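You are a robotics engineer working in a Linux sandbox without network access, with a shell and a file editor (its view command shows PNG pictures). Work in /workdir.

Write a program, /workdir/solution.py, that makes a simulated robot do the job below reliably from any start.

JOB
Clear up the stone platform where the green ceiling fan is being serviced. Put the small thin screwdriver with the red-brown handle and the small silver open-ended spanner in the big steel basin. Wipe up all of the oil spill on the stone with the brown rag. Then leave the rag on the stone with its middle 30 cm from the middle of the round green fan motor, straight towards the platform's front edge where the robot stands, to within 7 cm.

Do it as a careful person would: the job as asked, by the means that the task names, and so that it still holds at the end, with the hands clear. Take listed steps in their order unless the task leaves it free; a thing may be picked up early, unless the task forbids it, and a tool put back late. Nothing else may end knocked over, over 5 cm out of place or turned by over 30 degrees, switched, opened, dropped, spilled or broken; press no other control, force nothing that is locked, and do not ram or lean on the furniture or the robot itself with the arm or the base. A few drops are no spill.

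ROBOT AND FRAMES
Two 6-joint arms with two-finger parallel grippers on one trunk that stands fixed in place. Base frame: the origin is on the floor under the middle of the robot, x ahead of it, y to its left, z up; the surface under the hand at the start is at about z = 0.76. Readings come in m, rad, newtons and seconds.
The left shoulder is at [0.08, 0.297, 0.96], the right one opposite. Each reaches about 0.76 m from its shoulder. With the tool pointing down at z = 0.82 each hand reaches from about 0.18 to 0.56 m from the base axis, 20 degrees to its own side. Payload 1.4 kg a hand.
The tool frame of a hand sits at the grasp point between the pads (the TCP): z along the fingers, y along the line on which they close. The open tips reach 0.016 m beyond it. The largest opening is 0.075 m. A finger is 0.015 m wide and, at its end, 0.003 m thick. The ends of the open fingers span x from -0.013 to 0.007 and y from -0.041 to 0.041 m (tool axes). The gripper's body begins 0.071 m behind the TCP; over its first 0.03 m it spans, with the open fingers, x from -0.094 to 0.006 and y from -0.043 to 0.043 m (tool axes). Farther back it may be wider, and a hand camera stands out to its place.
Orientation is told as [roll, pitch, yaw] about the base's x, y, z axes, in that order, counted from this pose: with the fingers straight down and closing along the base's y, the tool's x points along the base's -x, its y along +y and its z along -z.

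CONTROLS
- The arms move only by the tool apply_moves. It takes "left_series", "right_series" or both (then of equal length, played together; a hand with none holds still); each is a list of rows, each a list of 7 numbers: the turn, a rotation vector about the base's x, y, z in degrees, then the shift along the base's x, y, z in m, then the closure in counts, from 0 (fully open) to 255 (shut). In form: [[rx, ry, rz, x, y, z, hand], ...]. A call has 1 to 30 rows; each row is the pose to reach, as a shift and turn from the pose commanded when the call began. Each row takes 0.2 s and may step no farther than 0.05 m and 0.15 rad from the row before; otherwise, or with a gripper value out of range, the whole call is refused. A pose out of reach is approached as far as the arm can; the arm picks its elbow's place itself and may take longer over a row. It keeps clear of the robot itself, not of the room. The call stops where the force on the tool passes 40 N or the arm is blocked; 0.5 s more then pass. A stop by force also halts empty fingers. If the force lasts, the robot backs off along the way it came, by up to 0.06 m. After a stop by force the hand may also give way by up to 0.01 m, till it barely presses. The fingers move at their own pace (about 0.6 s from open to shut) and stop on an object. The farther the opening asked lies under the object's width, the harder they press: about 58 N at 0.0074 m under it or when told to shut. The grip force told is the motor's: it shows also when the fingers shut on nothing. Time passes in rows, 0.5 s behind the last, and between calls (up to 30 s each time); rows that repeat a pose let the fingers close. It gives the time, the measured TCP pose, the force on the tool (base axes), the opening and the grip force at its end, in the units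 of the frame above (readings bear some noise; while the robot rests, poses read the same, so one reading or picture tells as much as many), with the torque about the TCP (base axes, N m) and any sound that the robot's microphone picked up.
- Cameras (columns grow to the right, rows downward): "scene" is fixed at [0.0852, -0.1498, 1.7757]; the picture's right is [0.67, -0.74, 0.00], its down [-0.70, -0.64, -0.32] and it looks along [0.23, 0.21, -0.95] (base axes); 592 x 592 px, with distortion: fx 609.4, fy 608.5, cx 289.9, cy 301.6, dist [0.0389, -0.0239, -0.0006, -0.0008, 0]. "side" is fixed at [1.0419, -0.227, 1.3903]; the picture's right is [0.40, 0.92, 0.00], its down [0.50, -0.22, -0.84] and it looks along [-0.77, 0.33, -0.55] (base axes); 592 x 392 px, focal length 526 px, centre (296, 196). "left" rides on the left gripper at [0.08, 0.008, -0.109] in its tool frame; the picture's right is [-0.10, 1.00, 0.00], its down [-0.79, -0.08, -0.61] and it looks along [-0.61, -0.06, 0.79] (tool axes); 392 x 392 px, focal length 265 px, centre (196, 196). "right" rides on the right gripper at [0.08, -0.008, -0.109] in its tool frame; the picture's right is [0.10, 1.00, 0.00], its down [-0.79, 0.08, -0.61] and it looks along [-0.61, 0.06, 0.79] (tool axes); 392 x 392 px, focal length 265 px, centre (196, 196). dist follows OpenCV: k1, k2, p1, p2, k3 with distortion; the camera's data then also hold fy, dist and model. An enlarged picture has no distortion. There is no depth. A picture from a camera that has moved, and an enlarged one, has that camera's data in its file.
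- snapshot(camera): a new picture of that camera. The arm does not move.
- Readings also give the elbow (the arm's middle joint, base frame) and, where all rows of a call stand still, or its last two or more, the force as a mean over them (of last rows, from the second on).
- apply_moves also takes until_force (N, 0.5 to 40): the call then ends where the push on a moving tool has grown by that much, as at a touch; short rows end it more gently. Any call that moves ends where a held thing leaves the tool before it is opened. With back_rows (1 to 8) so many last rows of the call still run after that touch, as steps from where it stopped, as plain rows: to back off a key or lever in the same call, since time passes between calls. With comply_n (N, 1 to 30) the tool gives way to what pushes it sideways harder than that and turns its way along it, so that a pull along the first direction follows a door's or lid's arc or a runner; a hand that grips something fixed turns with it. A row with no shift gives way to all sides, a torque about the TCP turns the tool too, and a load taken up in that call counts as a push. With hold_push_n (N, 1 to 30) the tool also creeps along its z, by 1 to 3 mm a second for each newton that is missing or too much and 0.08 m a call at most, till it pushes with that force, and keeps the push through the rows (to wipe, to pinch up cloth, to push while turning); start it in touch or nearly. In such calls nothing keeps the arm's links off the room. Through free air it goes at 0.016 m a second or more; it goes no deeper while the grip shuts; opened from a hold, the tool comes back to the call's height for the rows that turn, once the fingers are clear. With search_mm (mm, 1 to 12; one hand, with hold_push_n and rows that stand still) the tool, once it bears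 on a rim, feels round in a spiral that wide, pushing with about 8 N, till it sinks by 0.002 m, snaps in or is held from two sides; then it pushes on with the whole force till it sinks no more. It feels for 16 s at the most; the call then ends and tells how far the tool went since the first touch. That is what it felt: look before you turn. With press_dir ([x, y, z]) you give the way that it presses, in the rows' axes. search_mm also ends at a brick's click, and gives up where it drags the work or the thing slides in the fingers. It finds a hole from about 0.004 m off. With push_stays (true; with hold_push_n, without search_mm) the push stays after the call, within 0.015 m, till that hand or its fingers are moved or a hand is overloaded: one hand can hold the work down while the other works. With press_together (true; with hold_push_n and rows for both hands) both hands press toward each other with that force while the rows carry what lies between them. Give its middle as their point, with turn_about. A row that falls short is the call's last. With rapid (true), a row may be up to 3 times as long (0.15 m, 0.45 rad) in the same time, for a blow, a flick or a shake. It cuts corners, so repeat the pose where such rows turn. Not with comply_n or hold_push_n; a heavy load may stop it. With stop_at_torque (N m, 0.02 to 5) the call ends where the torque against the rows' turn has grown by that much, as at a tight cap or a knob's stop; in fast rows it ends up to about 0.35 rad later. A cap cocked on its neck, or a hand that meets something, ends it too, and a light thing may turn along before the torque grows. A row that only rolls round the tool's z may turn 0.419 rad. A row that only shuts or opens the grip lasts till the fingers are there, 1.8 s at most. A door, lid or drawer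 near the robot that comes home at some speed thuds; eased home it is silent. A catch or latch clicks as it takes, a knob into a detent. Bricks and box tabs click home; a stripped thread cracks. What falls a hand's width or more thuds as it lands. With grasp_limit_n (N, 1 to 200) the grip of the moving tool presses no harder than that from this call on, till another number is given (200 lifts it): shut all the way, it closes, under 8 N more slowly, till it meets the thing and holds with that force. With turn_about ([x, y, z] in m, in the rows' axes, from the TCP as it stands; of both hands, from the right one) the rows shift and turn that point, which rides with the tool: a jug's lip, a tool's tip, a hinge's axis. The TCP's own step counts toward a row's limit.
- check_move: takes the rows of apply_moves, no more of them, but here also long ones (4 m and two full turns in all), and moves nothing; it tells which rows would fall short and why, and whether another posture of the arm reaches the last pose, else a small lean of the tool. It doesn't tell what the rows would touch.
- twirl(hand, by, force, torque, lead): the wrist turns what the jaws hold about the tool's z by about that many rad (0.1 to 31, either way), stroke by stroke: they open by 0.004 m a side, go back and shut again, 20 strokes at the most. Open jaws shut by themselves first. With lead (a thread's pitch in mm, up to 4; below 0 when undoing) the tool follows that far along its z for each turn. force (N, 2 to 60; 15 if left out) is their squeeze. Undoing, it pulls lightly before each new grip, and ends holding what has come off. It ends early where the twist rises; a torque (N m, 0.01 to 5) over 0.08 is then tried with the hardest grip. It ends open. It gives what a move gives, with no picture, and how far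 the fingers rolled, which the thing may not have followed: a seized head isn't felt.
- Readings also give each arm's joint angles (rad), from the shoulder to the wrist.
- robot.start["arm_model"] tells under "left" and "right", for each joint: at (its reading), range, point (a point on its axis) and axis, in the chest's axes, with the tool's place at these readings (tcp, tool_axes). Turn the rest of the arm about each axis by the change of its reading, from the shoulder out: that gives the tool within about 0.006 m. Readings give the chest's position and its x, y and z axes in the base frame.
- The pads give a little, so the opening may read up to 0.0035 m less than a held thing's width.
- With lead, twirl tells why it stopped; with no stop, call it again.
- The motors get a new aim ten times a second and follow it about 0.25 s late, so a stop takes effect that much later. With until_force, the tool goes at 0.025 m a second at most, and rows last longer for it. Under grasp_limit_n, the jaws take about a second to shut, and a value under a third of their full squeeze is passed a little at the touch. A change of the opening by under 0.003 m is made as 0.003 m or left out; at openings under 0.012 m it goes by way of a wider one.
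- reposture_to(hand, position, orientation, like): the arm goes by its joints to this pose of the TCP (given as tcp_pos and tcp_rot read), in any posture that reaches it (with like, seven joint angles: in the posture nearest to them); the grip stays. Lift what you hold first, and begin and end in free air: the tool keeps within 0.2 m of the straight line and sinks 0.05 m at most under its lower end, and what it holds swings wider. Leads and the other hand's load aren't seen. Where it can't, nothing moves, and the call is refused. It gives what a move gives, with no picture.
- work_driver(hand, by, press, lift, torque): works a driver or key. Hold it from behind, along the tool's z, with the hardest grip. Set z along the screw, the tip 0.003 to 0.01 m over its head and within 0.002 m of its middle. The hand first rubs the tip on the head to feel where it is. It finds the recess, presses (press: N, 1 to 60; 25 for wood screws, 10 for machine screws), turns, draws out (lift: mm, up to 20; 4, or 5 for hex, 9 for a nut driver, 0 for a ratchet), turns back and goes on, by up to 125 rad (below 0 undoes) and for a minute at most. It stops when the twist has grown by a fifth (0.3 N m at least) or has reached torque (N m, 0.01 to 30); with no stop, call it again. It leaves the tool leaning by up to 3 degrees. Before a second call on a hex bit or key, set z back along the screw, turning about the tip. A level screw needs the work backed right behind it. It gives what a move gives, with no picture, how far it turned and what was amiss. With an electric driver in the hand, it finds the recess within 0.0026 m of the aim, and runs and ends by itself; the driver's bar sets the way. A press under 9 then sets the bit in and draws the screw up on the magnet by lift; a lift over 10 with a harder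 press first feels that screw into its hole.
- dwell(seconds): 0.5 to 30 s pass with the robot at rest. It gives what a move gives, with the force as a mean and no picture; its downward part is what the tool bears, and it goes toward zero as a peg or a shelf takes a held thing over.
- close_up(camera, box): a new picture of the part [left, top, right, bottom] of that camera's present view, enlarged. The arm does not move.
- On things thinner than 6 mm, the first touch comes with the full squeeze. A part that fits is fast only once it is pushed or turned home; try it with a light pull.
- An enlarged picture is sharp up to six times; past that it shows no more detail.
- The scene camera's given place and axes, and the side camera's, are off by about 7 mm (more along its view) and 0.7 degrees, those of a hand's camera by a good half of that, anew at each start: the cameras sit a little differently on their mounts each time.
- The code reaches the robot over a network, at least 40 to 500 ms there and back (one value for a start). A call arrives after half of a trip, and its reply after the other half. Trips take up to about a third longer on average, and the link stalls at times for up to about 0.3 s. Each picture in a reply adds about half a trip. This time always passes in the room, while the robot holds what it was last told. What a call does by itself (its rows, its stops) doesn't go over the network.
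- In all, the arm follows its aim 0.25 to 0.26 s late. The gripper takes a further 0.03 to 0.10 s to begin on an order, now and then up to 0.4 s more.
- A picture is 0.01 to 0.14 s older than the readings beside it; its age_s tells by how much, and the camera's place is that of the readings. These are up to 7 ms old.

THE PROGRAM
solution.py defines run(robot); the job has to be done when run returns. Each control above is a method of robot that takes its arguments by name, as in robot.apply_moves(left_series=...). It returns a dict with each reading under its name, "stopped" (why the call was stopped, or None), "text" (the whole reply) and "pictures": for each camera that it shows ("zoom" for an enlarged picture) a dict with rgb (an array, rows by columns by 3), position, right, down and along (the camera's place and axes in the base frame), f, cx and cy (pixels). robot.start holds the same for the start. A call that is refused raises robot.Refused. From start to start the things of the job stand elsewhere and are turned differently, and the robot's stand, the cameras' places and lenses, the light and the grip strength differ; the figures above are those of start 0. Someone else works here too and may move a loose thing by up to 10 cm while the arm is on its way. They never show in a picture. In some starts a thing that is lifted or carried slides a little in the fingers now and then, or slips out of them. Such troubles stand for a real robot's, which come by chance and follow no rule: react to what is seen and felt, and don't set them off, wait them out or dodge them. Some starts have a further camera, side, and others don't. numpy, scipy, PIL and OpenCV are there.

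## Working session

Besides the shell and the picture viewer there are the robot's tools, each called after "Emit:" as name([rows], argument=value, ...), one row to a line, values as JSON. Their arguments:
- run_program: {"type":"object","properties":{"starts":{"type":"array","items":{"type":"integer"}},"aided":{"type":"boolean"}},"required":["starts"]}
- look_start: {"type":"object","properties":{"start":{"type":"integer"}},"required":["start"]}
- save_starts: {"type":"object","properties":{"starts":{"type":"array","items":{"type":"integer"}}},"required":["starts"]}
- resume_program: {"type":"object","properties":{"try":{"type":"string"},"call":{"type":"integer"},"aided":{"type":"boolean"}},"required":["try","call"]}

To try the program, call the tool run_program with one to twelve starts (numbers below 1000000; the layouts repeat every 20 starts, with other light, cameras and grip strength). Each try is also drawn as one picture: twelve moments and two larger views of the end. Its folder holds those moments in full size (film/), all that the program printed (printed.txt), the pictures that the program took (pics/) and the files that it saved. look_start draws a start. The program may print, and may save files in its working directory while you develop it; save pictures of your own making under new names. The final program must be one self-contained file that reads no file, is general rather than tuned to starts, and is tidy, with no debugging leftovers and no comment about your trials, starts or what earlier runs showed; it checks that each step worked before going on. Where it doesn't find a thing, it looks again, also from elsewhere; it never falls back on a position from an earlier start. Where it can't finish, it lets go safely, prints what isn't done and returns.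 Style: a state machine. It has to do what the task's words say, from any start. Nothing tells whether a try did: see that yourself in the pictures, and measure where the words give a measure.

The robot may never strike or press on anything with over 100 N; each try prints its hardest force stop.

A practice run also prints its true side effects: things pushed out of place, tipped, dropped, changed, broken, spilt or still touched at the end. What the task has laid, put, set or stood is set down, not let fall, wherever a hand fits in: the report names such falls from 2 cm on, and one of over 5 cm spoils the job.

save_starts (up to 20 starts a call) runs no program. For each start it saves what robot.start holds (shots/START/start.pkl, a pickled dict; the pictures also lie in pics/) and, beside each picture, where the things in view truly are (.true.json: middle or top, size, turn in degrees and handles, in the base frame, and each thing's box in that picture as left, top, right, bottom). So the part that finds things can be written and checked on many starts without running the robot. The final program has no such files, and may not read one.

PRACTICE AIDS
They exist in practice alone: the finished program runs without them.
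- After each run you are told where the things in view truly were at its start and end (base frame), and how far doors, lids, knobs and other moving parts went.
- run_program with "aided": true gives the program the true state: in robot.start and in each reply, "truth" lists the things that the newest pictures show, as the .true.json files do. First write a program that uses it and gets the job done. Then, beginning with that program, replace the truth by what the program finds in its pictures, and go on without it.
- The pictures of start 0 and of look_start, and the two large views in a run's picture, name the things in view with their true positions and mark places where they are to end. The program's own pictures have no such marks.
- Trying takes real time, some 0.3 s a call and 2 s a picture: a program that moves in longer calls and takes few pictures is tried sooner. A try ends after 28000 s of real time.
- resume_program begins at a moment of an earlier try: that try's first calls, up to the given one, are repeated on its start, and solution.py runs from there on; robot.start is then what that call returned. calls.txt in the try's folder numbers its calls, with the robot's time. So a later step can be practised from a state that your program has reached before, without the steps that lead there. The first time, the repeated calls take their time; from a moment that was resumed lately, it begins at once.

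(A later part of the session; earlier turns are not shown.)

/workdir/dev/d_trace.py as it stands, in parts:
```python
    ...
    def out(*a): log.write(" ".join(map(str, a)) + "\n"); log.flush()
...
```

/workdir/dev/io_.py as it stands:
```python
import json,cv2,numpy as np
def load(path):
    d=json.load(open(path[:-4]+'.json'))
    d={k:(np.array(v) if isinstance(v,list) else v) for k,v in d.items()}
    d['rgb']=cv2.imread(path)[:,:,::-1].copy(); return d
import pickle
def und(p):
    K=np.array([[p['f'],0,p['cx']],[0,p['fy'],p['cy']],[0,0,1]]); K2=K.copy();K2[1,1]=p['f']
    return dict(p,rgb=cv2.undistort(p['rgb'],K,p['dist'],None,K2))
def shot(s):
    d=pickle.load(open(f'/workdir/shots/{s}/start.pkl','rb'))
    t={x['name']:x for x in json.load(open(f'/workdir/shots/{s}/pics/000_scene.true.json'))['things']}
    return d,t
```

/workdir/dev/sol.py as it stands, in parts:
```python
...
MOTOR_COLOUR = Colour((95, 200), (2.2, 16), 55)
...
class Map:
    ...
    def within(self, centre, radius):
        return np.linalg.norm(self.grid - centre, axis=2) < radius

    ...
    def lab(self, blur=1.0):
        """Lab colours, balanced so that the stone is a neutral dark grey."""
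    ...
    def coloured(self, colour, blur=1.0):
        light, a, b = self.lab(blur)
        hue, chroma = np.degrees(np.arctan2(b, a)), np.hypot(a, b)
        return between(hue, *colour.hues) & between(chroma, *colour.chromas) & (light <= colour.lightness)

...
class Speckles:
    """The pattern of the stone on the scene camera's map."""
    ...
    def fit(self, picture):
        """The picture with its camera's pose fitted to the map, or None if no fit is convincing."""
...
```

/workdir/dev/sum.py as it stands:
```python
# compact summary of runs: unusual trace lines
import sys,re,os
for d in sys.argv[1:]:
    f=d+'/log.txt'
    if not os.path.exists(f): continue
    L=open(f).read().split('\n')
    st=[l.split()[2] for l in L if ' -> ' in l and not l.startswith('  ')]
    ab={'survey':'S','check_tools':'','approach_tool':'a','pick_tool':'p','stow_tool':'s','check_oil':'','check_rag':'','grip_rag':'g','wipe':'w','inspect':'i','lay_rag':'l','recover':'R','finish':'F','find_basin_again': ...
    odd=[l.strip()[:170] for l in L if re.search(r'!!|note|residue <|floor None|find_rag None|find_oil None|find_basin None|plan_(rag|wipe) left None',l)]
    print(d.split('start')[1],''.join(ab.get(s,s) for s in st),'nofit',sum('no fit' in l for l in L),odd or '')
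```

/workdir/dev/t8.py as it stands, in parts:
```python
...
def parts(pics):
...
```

Emit:
run_program(starts=[152,118,119,104,111,117])

```text
start 152: the program ran to its end; ended at 215 s after 151 calls; force stops 0; side effects: none; picture: runs/013_start152/film.png
truly, at the start (base frame, m): small spanner middle [0.534, 0.221, 0.762], turned 147.0 degrees; steel basin middle [0.44, -0.03, 0.797], turned -90.0 degrees; small screwdriver middle [0.447, 0.169, 0.765], turned -94.0 degrees; brown rag middle [0.767, 0.15, 0.774], its own corners [[0.7, 0.243, 0.761], [0.696, 0.093, 0.761], [0.814, 0.099, 0.761], [0.847, 0.165, 0.761]], 45% lying open; platform middle top [0.65, 0.35, 0.76], turned -90.0 degrees; pry bar middle [0.608, -0.187, 0.767], turned -162.0 degrees; red pliers handle middle [0.718, -0.153, 0.773], turned to -0.0 degrees (shut 0.0, open 32.0); red pliers middle [0.71, -0.13, 0.77], turned -179.0 degrees; blue pliers handle middle [0.736, -0.09, 0.766], turned to 0.0 degrees (shut 0.0, open 32.0); blue pliers middle [0.721, -0.078, 0.766], turned -159.0 degrees
truly, at the end (base frame, m): small spanner middle [0.432, -0.017, 0.766], turned -151.0 degrees; steel basin middle [0.44, -0.03, 0.797], turned -90.0 degrees; small screwdriver middle [0.432, -0.055, 0.769], turned -151.0 degrees; brown rag middle [0.642, 0.263, 0.775], its own corners [[0.576, 0.225, 0.761], [0.663, 0.159, 0.768], [0.648, 0.283, 0.761], [0.637, 0.291, 0.761]], 24% lying open; platform middle top [0.65, 0.35, 0.76], turned -90.0 degrees; steel parts dish middle [0.42, -0.62, 0.781], turned -90.0 degrees; dusting brush middle [0.34, -0.84, 0.768], turned 82.0 degrees; grease tin middle [0.46, -0.78, 0.776], turned -90.0 degrees
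truly, parts that move: red pliers handle turns from 0 (shut) to 32 (open) degrees: -0 at the start, -0 to -0 on the way, -0 at the end; blue pliers handle turns from 0 (shut) to 32 (open) degrees: 0 at the start, 0 to 0 on the way, 0 at the end; second middle drawer unit drawer slides from 0 (shut) to 455 (open) mm: 0 at the start, 0 to 0 on the way, 0 at the end; green motor shaft turns from 0 (shut) to 360 (open) degrees: -0 at the start, -0 to -0 on the way, -0 at the end
The job is done.

start 118: the program ran to its end; ended at 258 s after 170 calls; force stops 0; side effects: none; picture: runs/013_start118/film.png
truly, at the start (base frame, m): small spanner middle [0.57, -0.054, 0.762], turned 61.0 degrees; steel basin middle [0.39, -0.13, 0.797], turned -90.0 degrees; small screwdriver middle [0.309, 0.083, 0.765], turned 147.0 degrees; brown rag middle [0.717, 0.05, 0.774], its own corners [[0.65, 0.143, 0.761], [0.646, -0.007, 0.761], [0.764, -0.001, 0.761], [0.797, 0.065, 0.761]], 45% lying open; platform middle top [0.6, 0.25, 0.76], turned -90.0 degrees; pry bar middle [0.558, -0.287, 0.767], turned -162.0 degrees
truly, at the end (base frame, m): small spanner middle [0.405, -0.119, 0.774], turned -59.0 degrees; steel basin middle [0.39, -0.13, 0.797], turned -90.0 degrees; small screwdriver middle [0.411, -0.133, 0.769], turned -14.0 degrees; brown rag middle [0.582, 0.138, 0.773], its own corners [[0.526, 0.187, 0.777], [0.497, 0.166, 0.77], [0.627, 0.181, 0.761], [0.573, 0.181, 0.761]], 23% lying open; platform middle top [0.6, 0.25, 0.76], turned -90.0 degrees; steel parts dish middle [0.37, -0.72, 0.781], turned -90.0 degrees; pry bar middle [0.558, -0.287, 0.767], turned -162.0 degrees
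truly, parts that move: second middle drawer unit drawer slides from 0 (shut) to 455 (open) mm: 0 at the start, 0 to 0 on the way, 0 at the end; blue pliers handle turns from 0 (shut) to 32 (open) degrees: 0 at the start, 0 to 0 on the way, 0 at the end; third middle drawer unit drawer slides from 0 (shut) to 455 (open) mm: 0 at the start, 0 to 0 on the way, 0 at the end; red pliers handle turns from 0 (shut) to 32 (open) degrees: -0 at the start, -0 to -0 on the way, -0 at the end; green motor shaft turns from 0 (shut) to 360 (open) degrees: -0 at the start, -0 to -0 on the way, -0 at the end; parts case latch turns from 0 (shut) to 90 (open) degrees: -0 at the start, -0 to -0 on the way, -0 at the end; parts case lid turns from 0 (shut) to 115 (open) degrees: -0 at the start, -0 to -0 on the way, -0 at the end
Not done: the rag does not lie 30 cm in front of the motor.

start 119: the program ran to its end; ended at 308 s after 192 calls; force stops 1, the hardest at 40 N; side effects: none; picture: runs/013_start119/film.png
truly, at the start (base frame, m): small spanner middle [0.439, 0.149, 0.762], turned 166.0 degrees; steel basin middle [0.29, -0.08, 0.797], turned -90.0 degrees; small screwdriver middle [0.216, 0.143, 0.765], turned -128.0 degrees; brown rag middle [0.617, 0.1, 0.774], its own corners [[0.55, 0.193, 0.761], [0.546, 0.043, 0.761], [0.664, 0.049, 0.761], [0.697, 0.115, 0.761]], 45% lying open; platform middle top [0.5, 0.3, 0.76], turned -90.0 degrees; pry bar middle [0.458, -0.237, 0.767], turned -162.0 degrees; red pliers handle middle [0.568, -0.203, 0.773], turned to -0.0 degrees (shut 0.0, open 32.0); red pliers middle [0.56, -0.18, 0.77], turned -179.0 degrees; blue pliers handle middle [0.586, -0.14, 0.766], turned to 0.0 degrees (shut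 0.0, open 32.0); blue pliers middle [0.571, -0.128, 0.766], turned -159.0 degrees; wire connector middle [0.685, -0.155, 0.772], turned -90.0 degrees; old bearing middle [0.681, -0.125, 0.769], turned -90.0 degrees; hex nut middle [0.704, -0.167, 0.767], turned -65.0 degrees; centre punch middle [0.71, -0.135, 0.802], turned 104.0 degrees; plastic jar middle [0.715, -0.133, 0.85], turned -90.0 degrees; green screwdriver middle [0.724, -0.131, 0.814], turned 103.0 degrees
truly, at the end (base frame, m): small spanner middle [0.275, -0.068, 0.766], turned 69.0 degrees; steel basin middle [0.292, -0.08, 0.797], turned -90.0 degrees; small screwdriver middle [0.28, -0.1, 0.769], turned -118.0 degrees; brown rag middle [0.484, 0.194, 0.773], its own corners [[0.376, 0.234, 0.769], [0.41, 0.161, 0.761], [0.484, 0.109, 0.764], [0.507, 0.237, 0.766]], 44% lying open; platform middle top [0.5, 0.3, 0.76], turned -90.0 degrees; steel parts dish middle [0.27, -0.67, 0.781], turned -90.0 degrees; grease tin middle [0.31, -0.83, 0.776], turned -90.0 degrees; pry bar middle [0.458, -0.237, 0.767], turned -162.0 degrees; dusting brush middle [0.19, -0.89, 0.768], turned 82.0 degrees
truly, parts that move: red pliers handle turns from 0 (shut) to 32 (open) degrees: -0 at the start, -0 to -0 on the way, -0 at the end; blue pliers handle turns from 0 (shut) to 32 (open) degrees: 0 at the start, 0 to 0 on the way, 0 at the end; green motor shaft turns from 0 (shut) to 360 (open) degrees: -0 at the start, -0 to -0 on the way, -0 at the end
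stow_tool was interrupted: stopped in row 2 (left hand): the force on the tool passed its limit at 40 N (the readings are from after the stop); the commanded pose is now the measured one
The job is done.

start 104: the program ran to its end; ended at 252 s after 156 calls; force stops 0; side effects: none; picture: runs/013_start104/film.png
truly, at the start (base frame, m): small spanner middle [0.449, 0.075, 0.762], turned 94.0 degrees; steel basin middle [0.39, -0.13, 0.797], turned -90.0 degrees; small screwdriver middle [0.352, 0.146, 0.765], turned -100.0 degrees; brown rag middle [0.717, 0.05, 0.774], its own corners [[0.65, 0.143, 0.761], [0.646, -0.007, 0.761], [0.764, -0.001, 0.761], [0.797, 0.065, 0.761]], 45% lying open; platform middle top [0.6, 0.25, 0.76], turned -90.0 degrees; pry bar middle [0.558, -0.287, 0.767], turned -162.0 degrees; red pliers handle middle [0.668, -0.253, 0.773], turned to -0.0 degrees (shut 0.0, open 32.0); red pliers middle [0.66, -0.23, 0.77], turned -179.0 degrees; blue pliers handle middle [0.686, -0.19, 0.766], turned to 0.0 degrees (shut 0.0, open 32.0); blue pliers middle [0.671, -0.178, 0.766], turned -159.0 degrees; wire connector middle [0.785, -0.205, 0.772], turned -90.0 degrees; old bearing middle [0.781, -0.175, 0.769], turned -90.0 degrees; hex nut middle [0.804, -0.217, 0.767], turned -65.0 degrees; centre punch middle [0.81, -0.185, 0.802], turned 104.0 degrees; plastic jar middle [0.815, -0.183, 0.85], turned -90.0 degrees; steel parts dish middle [0.37, -0.72, 0.781], turned -90.0 degrees
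truly, at the end (base frame, m): small spanner middle [0.398, -0.114, 0.774], turned 180.0 degrees; steel basin middle [0.39, -0.13, 0.797], turned -90.0 degrees; small screwdriver middle [0.368, -0.144, 0.769], turned -115.0 degrees; brown rag middle [0.595, 0.147, 0.781], its own corners [[0.593, 0.232, 0.771], [0.495, 0.112, 0.761], [0.607, 0.125, 0.761], [0.627, 0.153, 0.766]], 26% lying open; platform middle top [0.6, 0.25, 0.76], turned -90.0 degrees; steel parts dish middle [0.37, -0.72, 0.781], turned -90.0 degrees; pry bar middle [0.558, -0.287, 0.767], turned -162.0 degrees
truly, parts that move: red pliers handle turns from 0 (shut) to 32 (open) degrees: -0 at the start, -0 to -0 on the way, -0 at the end; blue pliers handle turns from 0 (shut) to 32 (open) degrees: 0 at the start, 0 to 0 on the way, 0 at the end; green motor shaft turns from 0 (shut) to 360 (open) degrees: -0 at the start, -0 to -0 on the way, -0 at the end
The job is done.

start 111: the program ran to its end; ended at 315 s after 257 calls; force stops 0; side effects: none; picture: runs/013_start111/film.png
truly, at the start (base frame, m): small spanner middle [0.524, 0.073, 0.762], turned 153.0 degrees; steel basin middle [0.39, -0.18, 0.797], turned -90.0 degrees; small screwdriver middle [0.403, 0.018, 0.765], turned -142.0 degrees; brown rag middle [0.717, 0.0, 0.774], its own corners [[0.65, 0.093, 0.761], [0.646, -0.057, 0.761], [0.764, -0.051, 0.761], [0.797, 0.015, 0.761]], 45% lying open; platform middle top [0.6, 0.2, 0.76], turned -90.0 degrees
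truly, at the end (base frame, m): small spanner middle [0.363, -0.173, 0.774], turned 90.0 degrees; steel basin middle [0.389, -0.178, 0.797], turned -90.0 degrees; small screwdriver middle [0.359, -0.166, 0.769], turned -156.0 degrees; brown rag middle [0.585, 0.107, 0.774], its own corners [[0.533, 0.14, 0.783], [0.543, 0.126, 0.762], [0.574, 0.127, 0.761], [0.579, 0.145, 0.761]], 22% lying open; platform middle top [0.6, 0.2, 0.76], turned -90.0 degrees; steel parts dish middle [0.37, -0.77, 0.781], turned -90.0 degrees; pry bar middle [0.558, -0.337, 0.767], turned -162.0 degrees
truly, parts that move: blue pliers handle turns from 0 (shut) to 32 (open) degrees: 0 at the start, 0 to 0 on the way, 0 at the end; second middle drawer unit drawer slides from 0 (shut) to 455 (open) mm: 0 at the start, 0 to 0 on the way, 0 at the end; red pliers handle turns from 0 (shut) to 32 (open) degrees: -0 at the start, -0 to -0 on the way, -0 at the end; third middle drawer unit drawer slides from 0 (shut) to 455 (open) mm: 0 at the start, 0 to 0 on the way, 0 at the end; green motor shaft turns from 0 (shut) to 360 (open) degrees: -0 at the start, -0 to -0 on the way, -0 at the end
Not done: the screwdriver is not in the basin.

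start 117: the program ran to its end; ended at 239 s after 140 calls; force stops 0; side effects: none; picture: runs/013_start117/film.png
truly, at the start (base frame, m): small spanner middle [0.577, 0.17, 0.762], turned 72.0 degrees; steel basin middle [0.39, -0.08, 0.797], turned -90.0 degrees; small screwdriver middle [0.47, 0.101, 0.765], turned -50.0 degrees; brown rag middle [0.717, 0.1, 0.774], its own corners [[0.65, 0.193, 0.761], [0.646, 0.043, 0.761], [0.764, 0.049, 0.761], [0.797, 0.115, 0.761]], 45% lying open; platform middle top [0.6, 0.3, 0.76], turned -90.0 degrees; pry bar middle [0.558, -0.237, 0.767], turned -162.0 degrees; red pliers handle middle [0.668, -0.203, 0.773], turned to -0.0 degrees (shut 0.0, open 32.0); red pliers middle [0.66, -0.18, 0.77], turned -179.0 degrees; blue pliers handle middle [0.686, -0.14, 0.766], turned to 0.0 degrees (shut 0.0, open 32.0); blue pliers middle [0.671, -0.128, 0.766], turned -159.0 degrees; steel parts dish middle [0.37, -0.67, 0.781], turned -90.0 degrees; wire connector middle [0.785, -0.155, 0.772], turned -90.0 degrees; old bearing middle [0.781, -0.125, 0.769], turned -90.0 degrees; hex nut middle [0.804, -0.167, 0.767], turned -65.0 degrees
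truly, at the end (base frame, m): small spanner middle [0.365, -0.082, 0.766], turned 75.0 degrees; steel basin middle [0.39, -0.08, 0.797], turned -90.0 degrees; small screwdriver middle [0.398, -0.101, 0.769], turned -119.0 degrees; brown rag middle [0.584, 0.19, 0.774], its own corners [[0.476, 0.223, 0.77], [0.501, 0.125, 0.761], [0.604, 0.192, 0.763], [0.609, 0.227, 0.762]], 32% lying open; platform middle top [0.6, 0.3, 0.76], turned -90.0 degrees; steel parts dish middle [0.37, -0.67, 0.781], turned -90.0 degrees; grease tin middle [0.41, -0.83, 0.776], turned -90.0 degrees; dusting brush middle [0.29, -0.89, 0.768], turned 82.0 degrees
truly, parts that move: red pliers handle turns from 0 (shut) to 32 (open) degrees: -0 at the start, -0 to -0 on the way, -0 at the end; blue pliers handle turns from 0 (shut) to 32 (open) degrees: 0 at the start, 0 to 0 on the way, 0 at the end; second middle drawer unit drawer slides from 0 (shut) to 455 (open) mm: 0 at the start, 0 to 0 on the way, 0 at the end; green motor shaft turns from 0 (shut) to 360 (open) degrees: -0 at the start, -0 to -0 on the way, -0 at the end
The job is done.
```

```bash
cd /workdir; python3 dev/sum.py runs/013* | cut -c1-130; f() { sed 's/ \+/ /g' | cut -c1-125; }; echo 118; grep -E "find_motor|find_rag|plan_rag left|->" runs/013_start118/log.txt | tail -32 | f; echo 111; grep -vE "look|plan_stow|right None" runs/013_start111/log.txt | sed -n '18,62p' | f; echo 119; sed -n '3,44p' runs/013_start119/log.txt | grep -vE "look" | f
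```

```text
104 SapsSapsSgwilSglSF nofit 2 
111 SapsSapsSaRSaRSaRSaRSaRSaRSaRSaRSaRSaSgwilSF nofit 2 ['note [0.396, -0.191, 0.791] ["left hand out of reach, approached as far
117 SapsSapsSgwilSF nofit 3 
118 SapsSapsSgwilSF nofit 2 
119 SapRSapRSapsSapsSgwilSF nofit 4 ["!! play Interrupted('stopped in row 2 (left hand): the force on the tool passed its limit at
152 SapRSapsSapsSgwilSF nofit 2 
118
90.3 cpu7 stow_tool -> survey
93.7 cpu8 survey -> check_tools
93.7 cpu9 check_tools -> check_oil
 find_motor None
 find_motor [0.892, 0.128]
 find_rag [0.701, 0.037]
100.2 cpu10 check_oil -> grip_rag
 plan_rag left St(c58 [0.659, 0.054] h-22 t44 l0 a-0.045)
 plan_rag left St(c58 [0.659, 0.054] h-22 t44 l0 a-0.045)
 plan_rag left St(c59 [0.659, 0.054] h-22 t44 l0 a-0.045)
119.5 cpu10 grip_rag -> wipe
184.9 cpu10 wipe -> inspect
187.2 cpu10 inspect -> lay_rag
 plan_rag left St(c12 [0.592, 0.128] h-18 t24 l0 a0.000)
196.4 cpu11 lay_rag -> survey
200.6 cpu11 survey -> check_tools
200.6 cpu12 check_tools -> check_oil
 find_motor None
 find_motor None
 find_motor None
 find_motor None
 find_motor None
 find_motor None
 find_motor None
 find_motor None
 find_motor None
 find_motor None
 find_motor None
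 find_rag [0.562, 0.127]
254.6 cpu18 check_oil -> check_rag
254.6 cpu18 check_rag -> finish
257.9 cpu18 finish -> None
111
 press right tips [0.407, -0.163, 0.765] F [-0.7, -0.2, 4.8] w 0.0085
 grip right tips [0.409, -0.165, 0.765] F [-0.3, 0.5, 5.5] w 0.0246
45.3 cpu5 stow_tool -> survey
 find_basin [0.418, -0.174]
48.3 cpu6 survey -> check_tools
 find_screwdriver Tool([0.408, -0.159],29)
 find_spanner Tool([0.556, 0.078],153)
48.3 cpu7 check_tools -> approach_tool
 plan_pick left St(c20 [0.556, 0.078] h333 t20 l0 a0.000)
 plan_pick right St(c86 [0.556, 0.078] h353 t44 l0 a0.000)
 find_spanner Tool([0.557, 0.078],153)
 plan_pick left St(c13 [0.557, 0.078] h333 t12 l0 a0.000)
59.1 cpu8 approach_tool -> pick_tool
 find_spanner Tool([0.557, 0.077],153)
 press left tips [0.559, 0.076, 0.767] F [-1.4, 2.0, 4.1] w 0.0361
 grip left tips [0.56, 0.076, 0.766] F [-5.7, 3.2, 4.7] w 0.0202
 press left tips [0.56, 0.076, 0.766] F [-2.5, 0.9, 4.6] w 0.0202
 grip left tips [0.561, 0.076, 0.766] F [-3.2, 1.3, 5.5] w 0.009
74.0 cpu8 pick_tool -> stow_tool
 no fit
 find_basin_floor [0.412, -0.186]
 no fit
 find_basin_floor [0.412, -0.186]
 press left tips [0.395, -0.19, 0.789] F [2.0, -2.5, 6.0] w 0.009
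 note [0.396, -0.191, 0.791] ["left hand out of reach, approached as far as the arm can: row 1 (row 1: the arm can't take tha
 grip left tips [0.396, -0.191, 0.791] F [-0.3, 0.8, 0.8] w 0.0239
92.7 cpu9 stow_tool -> survey
 find_basin [0.418, -0.174]
99.1 cpu10 survey -> check_tools
 find_screwdriver Tool([0.407, -0.495],-1)
99.1 cpu10 check_tools -> approach_tool
 plan_pick left None
 plan_pick right St(c4 [0.407, -0.495] h-1 t4 l0 a0.000)
 find_screwdriver None
106.5 cpu11 approach_tool -> recover
106.5 cpu11 recover -> survey
 find_basin [0.418, -0.174]
109.9 cpu12 survey -> check_tools
 find_screwdriver Tool([0.407, -0.495],-1)
109.9 cpu13 check_tools -> approach_tool
 plan_pick left None
 plan_pick right St(c35 [0.407, -0.495] h-1 t4 l0 a0.000)
 find_screwdriver None
117.8 cpu13 approach_tool -> recover
117.8 cpu13 recover -> survey
119
 find_screwdriver Tool([0.237, 0.155],52)
5.7 cpu2 check_tools -> approach_tool
 plan_pick left St(c26 [0.237, 0.155] h52 t-24 l0 a0.000)
 plan_stow left St(c76 [0.306, -0.101] h-150 t4 l8 a-0.000)
 plan_pick right St(c98 [0.248, 0.169] h72 t12 l5 a0.018)
 plan_stow right St(c21 [0.305, -0.068] h60 t12 l0 a0.018)
 find_screwdriver Tool([0.237, 0.155],52)
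 plan_pick left St(c28 [0.237, 0.155] h52 t-24 l0 a0.000)
 plan_stow left St(c77 [0.306, -0.101] h-150 t4 l8 a-0.000)
16.3 cpu3 approach_tool -> pick_tool
 find_screwdriver None
 press left tips [0.237, 0.154, 0.762] F [-0.2, 2.8, 6.8] w 0.0357
 grip left tips [0.237, 0.154, 0.762] F [1.0, 1.5, 6.6] w 0.0201
 press left tips [0.237, 0.154, 0.762] F [0.1, 2.3, 8.1] w 0.0201
 grip left tips [0.238, 0.153, 0.762] F [-0.7, 1.6, 6.3] w 0.0
 grip left tips [0.247, 0.148, 0.763] F [1.4, 1.3, 6.5] w 0.0357
32.6 cpu3 pick_tool -> recover
32.6 cpu3 recover -> survey
 find_basin [0.296, -0.084]
35.8 cpu5 survey -> check_tools
 find_screwdriver Tool([0.204, 0.102],52)
35.8 cpu5 check_tools -> approach_tool
 plan_pick left St(c82 [0.215, 0.116] h52 t-24 l0 a0.018)
 plan_stow left St(c94 [0.305, -0.1] h-60 t12 l0 a0.018)
 plan_pick right St(c175 [0.215, 0.116] h72 t4 l10 a0.018)
 plan_stow right St(c31 [0.295, -0.057] h45 t12 l8 a0.018)
 find_screwdriver Tool([0.203, 0.102],52)
 plan_pick left St(c82 [0.214, 0.116] h52 t-24 l0 a0.018)
 plan_stow left St(c95 [0.305, -0.1] h-60 t12 l0 a0.018)
46.6 cpu6 approach_tool -> pick_tool
 find_screwdriver Tool([0.204, 0.102],52)
 press left tips [0.215, 0.115, 0.762] F [-0.3, 1.5, 6.9] w 0.0357
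 grip left tips [0.217, 0.115, 0.762] F [0.5, 2.0, 6.2] w 0.0201
 press left tips [0.217, 0.115, 0.762] F [1.0, 3.0, 7.6] w 0.0201
 grip left tips [0.217, 0.114, 0.762] F [0.2, 1.7, 6.5] w 0.0087
61.3 cpu6 pick_tool -> stow_tool
```

```bash
cd /workdir && f() { sed 's/ \+/ /g' | cut -c1-125; }; sed -n '45,90p' runs/013_start119/log.txt | grep -vE "right None" | f; cat > dev/t15.py <<'EOF'
exec(open('/workdir/dev/t8.py').read().split('def job')[0])
d='runs/013_start118'; fs=sorted(glob.glob(d+'/pics/*.png')); sp=Speckles([load(f) for f in fs if 'zoom' in f][:4]); ims=[]; M=np.array([.892,.128])
for f in fs:
    if ('left' in f or 'right' in f) and '/000' not in f:
        p=load(f)
        if p['position'][2]>1.05:
            q=sp.fit(p); v,fill,out,light,seen=parts([q or p]); c=np.unravel_index(np.argmax((fill+out)*v.within(M,.03)),out.shape)
            if seen[c]>.5:
                print(f[-12:],q is not None,v.grid[c],[round(float(x),2) for x in (fill[c],out[c],light[c],seen[c])])
                g=v.coloured(MOTOR_COLOUR,1.5); w=(slice(c[0]-90,c[0]+90),slice(c[1]-100,c[1]+80)); L,a,b=v.lab(1.5)
                ring=v.within(v.grid[c],.084)&~v.within(v.grid[c],.06); print('   Lab',np.percentile(a[ring],[25,50,75]).round(1),np.percentile(b[ring],[25,50,75]).round(1))
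                ims.append(np.vstack([v.rgb[w][...,::-1],cv2.cvtColor(g[w].astype('u1')*255,cv2.COLOR_GRAY2BGR)]))
cv2.imwrite('dev/v.png',cv2.resize(np.hstack(ims),None,fx=1.4,fy=1.4))
EOF
python3 dev/t15.py
```

```text
 plan_stow left St(c95 [0.305, -0.1] h-60 t12 l0 a0.018)
 look left shift [ -3. -18. 2.] twist [-1.9 -3. -3.3]
 find_basin_floor [0.296, -0.088]
 no fit
 look left shift [ -3. -18. 2.] twist [-1.9 -3. -3.3]
 find_basin_floor [0.296, -0.088]
 !! play Interrupted('stopped in row 2 (left hand): the force on the tool passed its limit at 40 N (the readings are from aft
 !! stow_tool Interrupted('stopped in row 2 (left hand): the force on the tool passed its limit at 40 N (the readings are fro
 press left tips [0.215, 0.117, 0.774] F [-1.2, 1.3, 5.7] w 0.0084
 grip left tips [0.216, 0.116, 0.772] F [0.3, 0.9, 2.1] w 0.0353
90.2 cpu7 recover -> survey
 find_basin [0.296, -0.084]
93.5 cpu8 survey -> check_tools
 find_screwdriver Tool([0.218, 0.118],53)
93.5 cpu8 check_tools -> approach_tool
 plan_pick left St(c103 [0.218, 0.118] h53 t-24 l0 a0.000)
 plan_stow left St(c77 [0.306, -0.101] h-150 t4 l8 a-0.000)
 plan_pick right St(c134 [0.229, 0.132] h73 t4 l5 a0.018)
 plan_stow right St(c31 [0.305, -0.068] h60 t12 l0 a0.018)
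 look right shift [ 13. -10. -9.] twist [-2.8 1.1 -4.2]
 look right shift [ 14. -11. -10.] twist [-3. 1.2 -4.3]
 find_screwdriver Tool([0.218, 0.118],53)
 plan_pick right St(c131 [0.229, 0.133] h73 t4 l5 a0.018)
 plan_stow right St(c31 [0.305, -0.068] h60 t12 l0 a0.018)
107.2 cpu9 approach_tool -> pick_tool
 look right shift [ 15. -12. -10.] twist [-2.9 1.1 -4.2]
 find_screwdriver Tool([0.218, 0.119],53)
 press right tips [0.229, 0.137, 0.758] F [0.6, -0.9, 4.6] w 0.0361
 grip right tips [0.231, 0.137, 0.758] F [1.7, 1.6, 3.0] w 0.0201
 press right tips [0.231, 0.137, 0.757] F [2.8, 3.2, 5.0] w 0.0201
 grip right tips [0.233, 0.137, 0.757] F [1.5, 0.6, 5.3] w 0.0087
124.2 cpu9 pick_tool -> stow_tool
 plan_stow right St(c31 [0.305, -0.068] h60 t12 l0 a0.018)
 look right shift [ 6. -9. -6.] twist [-1.7 2.2 -4. ]
 find_basin_floor [0.296, -0.082]
 no fit
 look right shift [ 6. -9. -6.] twist [-1.7 2.2 -4. ]
 find_basin_floor [0.296, -0.084]
 press right tips [0.306, -0.067, 0.767] F [-0.4, -1.2, 4.0] w 0.0087
 grip right tips [0.307, -0.067, 0.764] F [-1.8, 1.0, 2.1] w 0.0236
139.5 cpu10 stow_tool -> survey
 find_basin [0.296, -0.084]
143.4 cpu11 survey -> check_tools
 find_screwdriver Tool([0.295, -0.09],61)
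 find_spanner Tool([0.45, 0.142],165)
143.4 cpu12 check_tools -> approach_tool
094_left.png True [0.892 0.122] [0.5, 0.5, 40.37, 1.0]
   Lab [-1.5 -1.   0.8] [3.3 3.8 4.7]
165_left.png True [0.888 0.12 ] [0.53, 0.51, 40.41, 1.0]
   Lab [-1.7 -1.2  0.7] [3.9 4.5 6. ]
168_left.png True [0.89 0.12] [0.44, 0.52, 40.56, 1.0]
   Lab [-1.7 -1.1  0.7] [3.8 4.5 5.7]
76_right.png True [0.882 0.126] [0.65, 0.36, 33.83, 1.0]
   Lab [-1.8 -1.4 -0.6] [3.3 3.7 4.3]
180_left.png True [0.872 0.118] [0.52, 0.36, 40.39, 1.0]
   Lab [-2.1 -1.3  0.8] [4.8 5.4 6.7]
88_right.png True [0.872 0.118] [0.23, 0.14, 30.56, 1.0]
   Lab [-1.3  0.8  1.4] [-0.5 -0.2  2.9]
193_left.png True [0.894 0.118] [0.27, 0.3, 31.76, 1.0]
   Lab [-2.1 -0.2  0.4] [1.  1.7 6.1]
00_right.png True [0.888 0.156] [-0.0, 0.13, 32.01, 1.0]
   Lab [0.7 0.9 1.2] [-0.   0.3  0.7]
```

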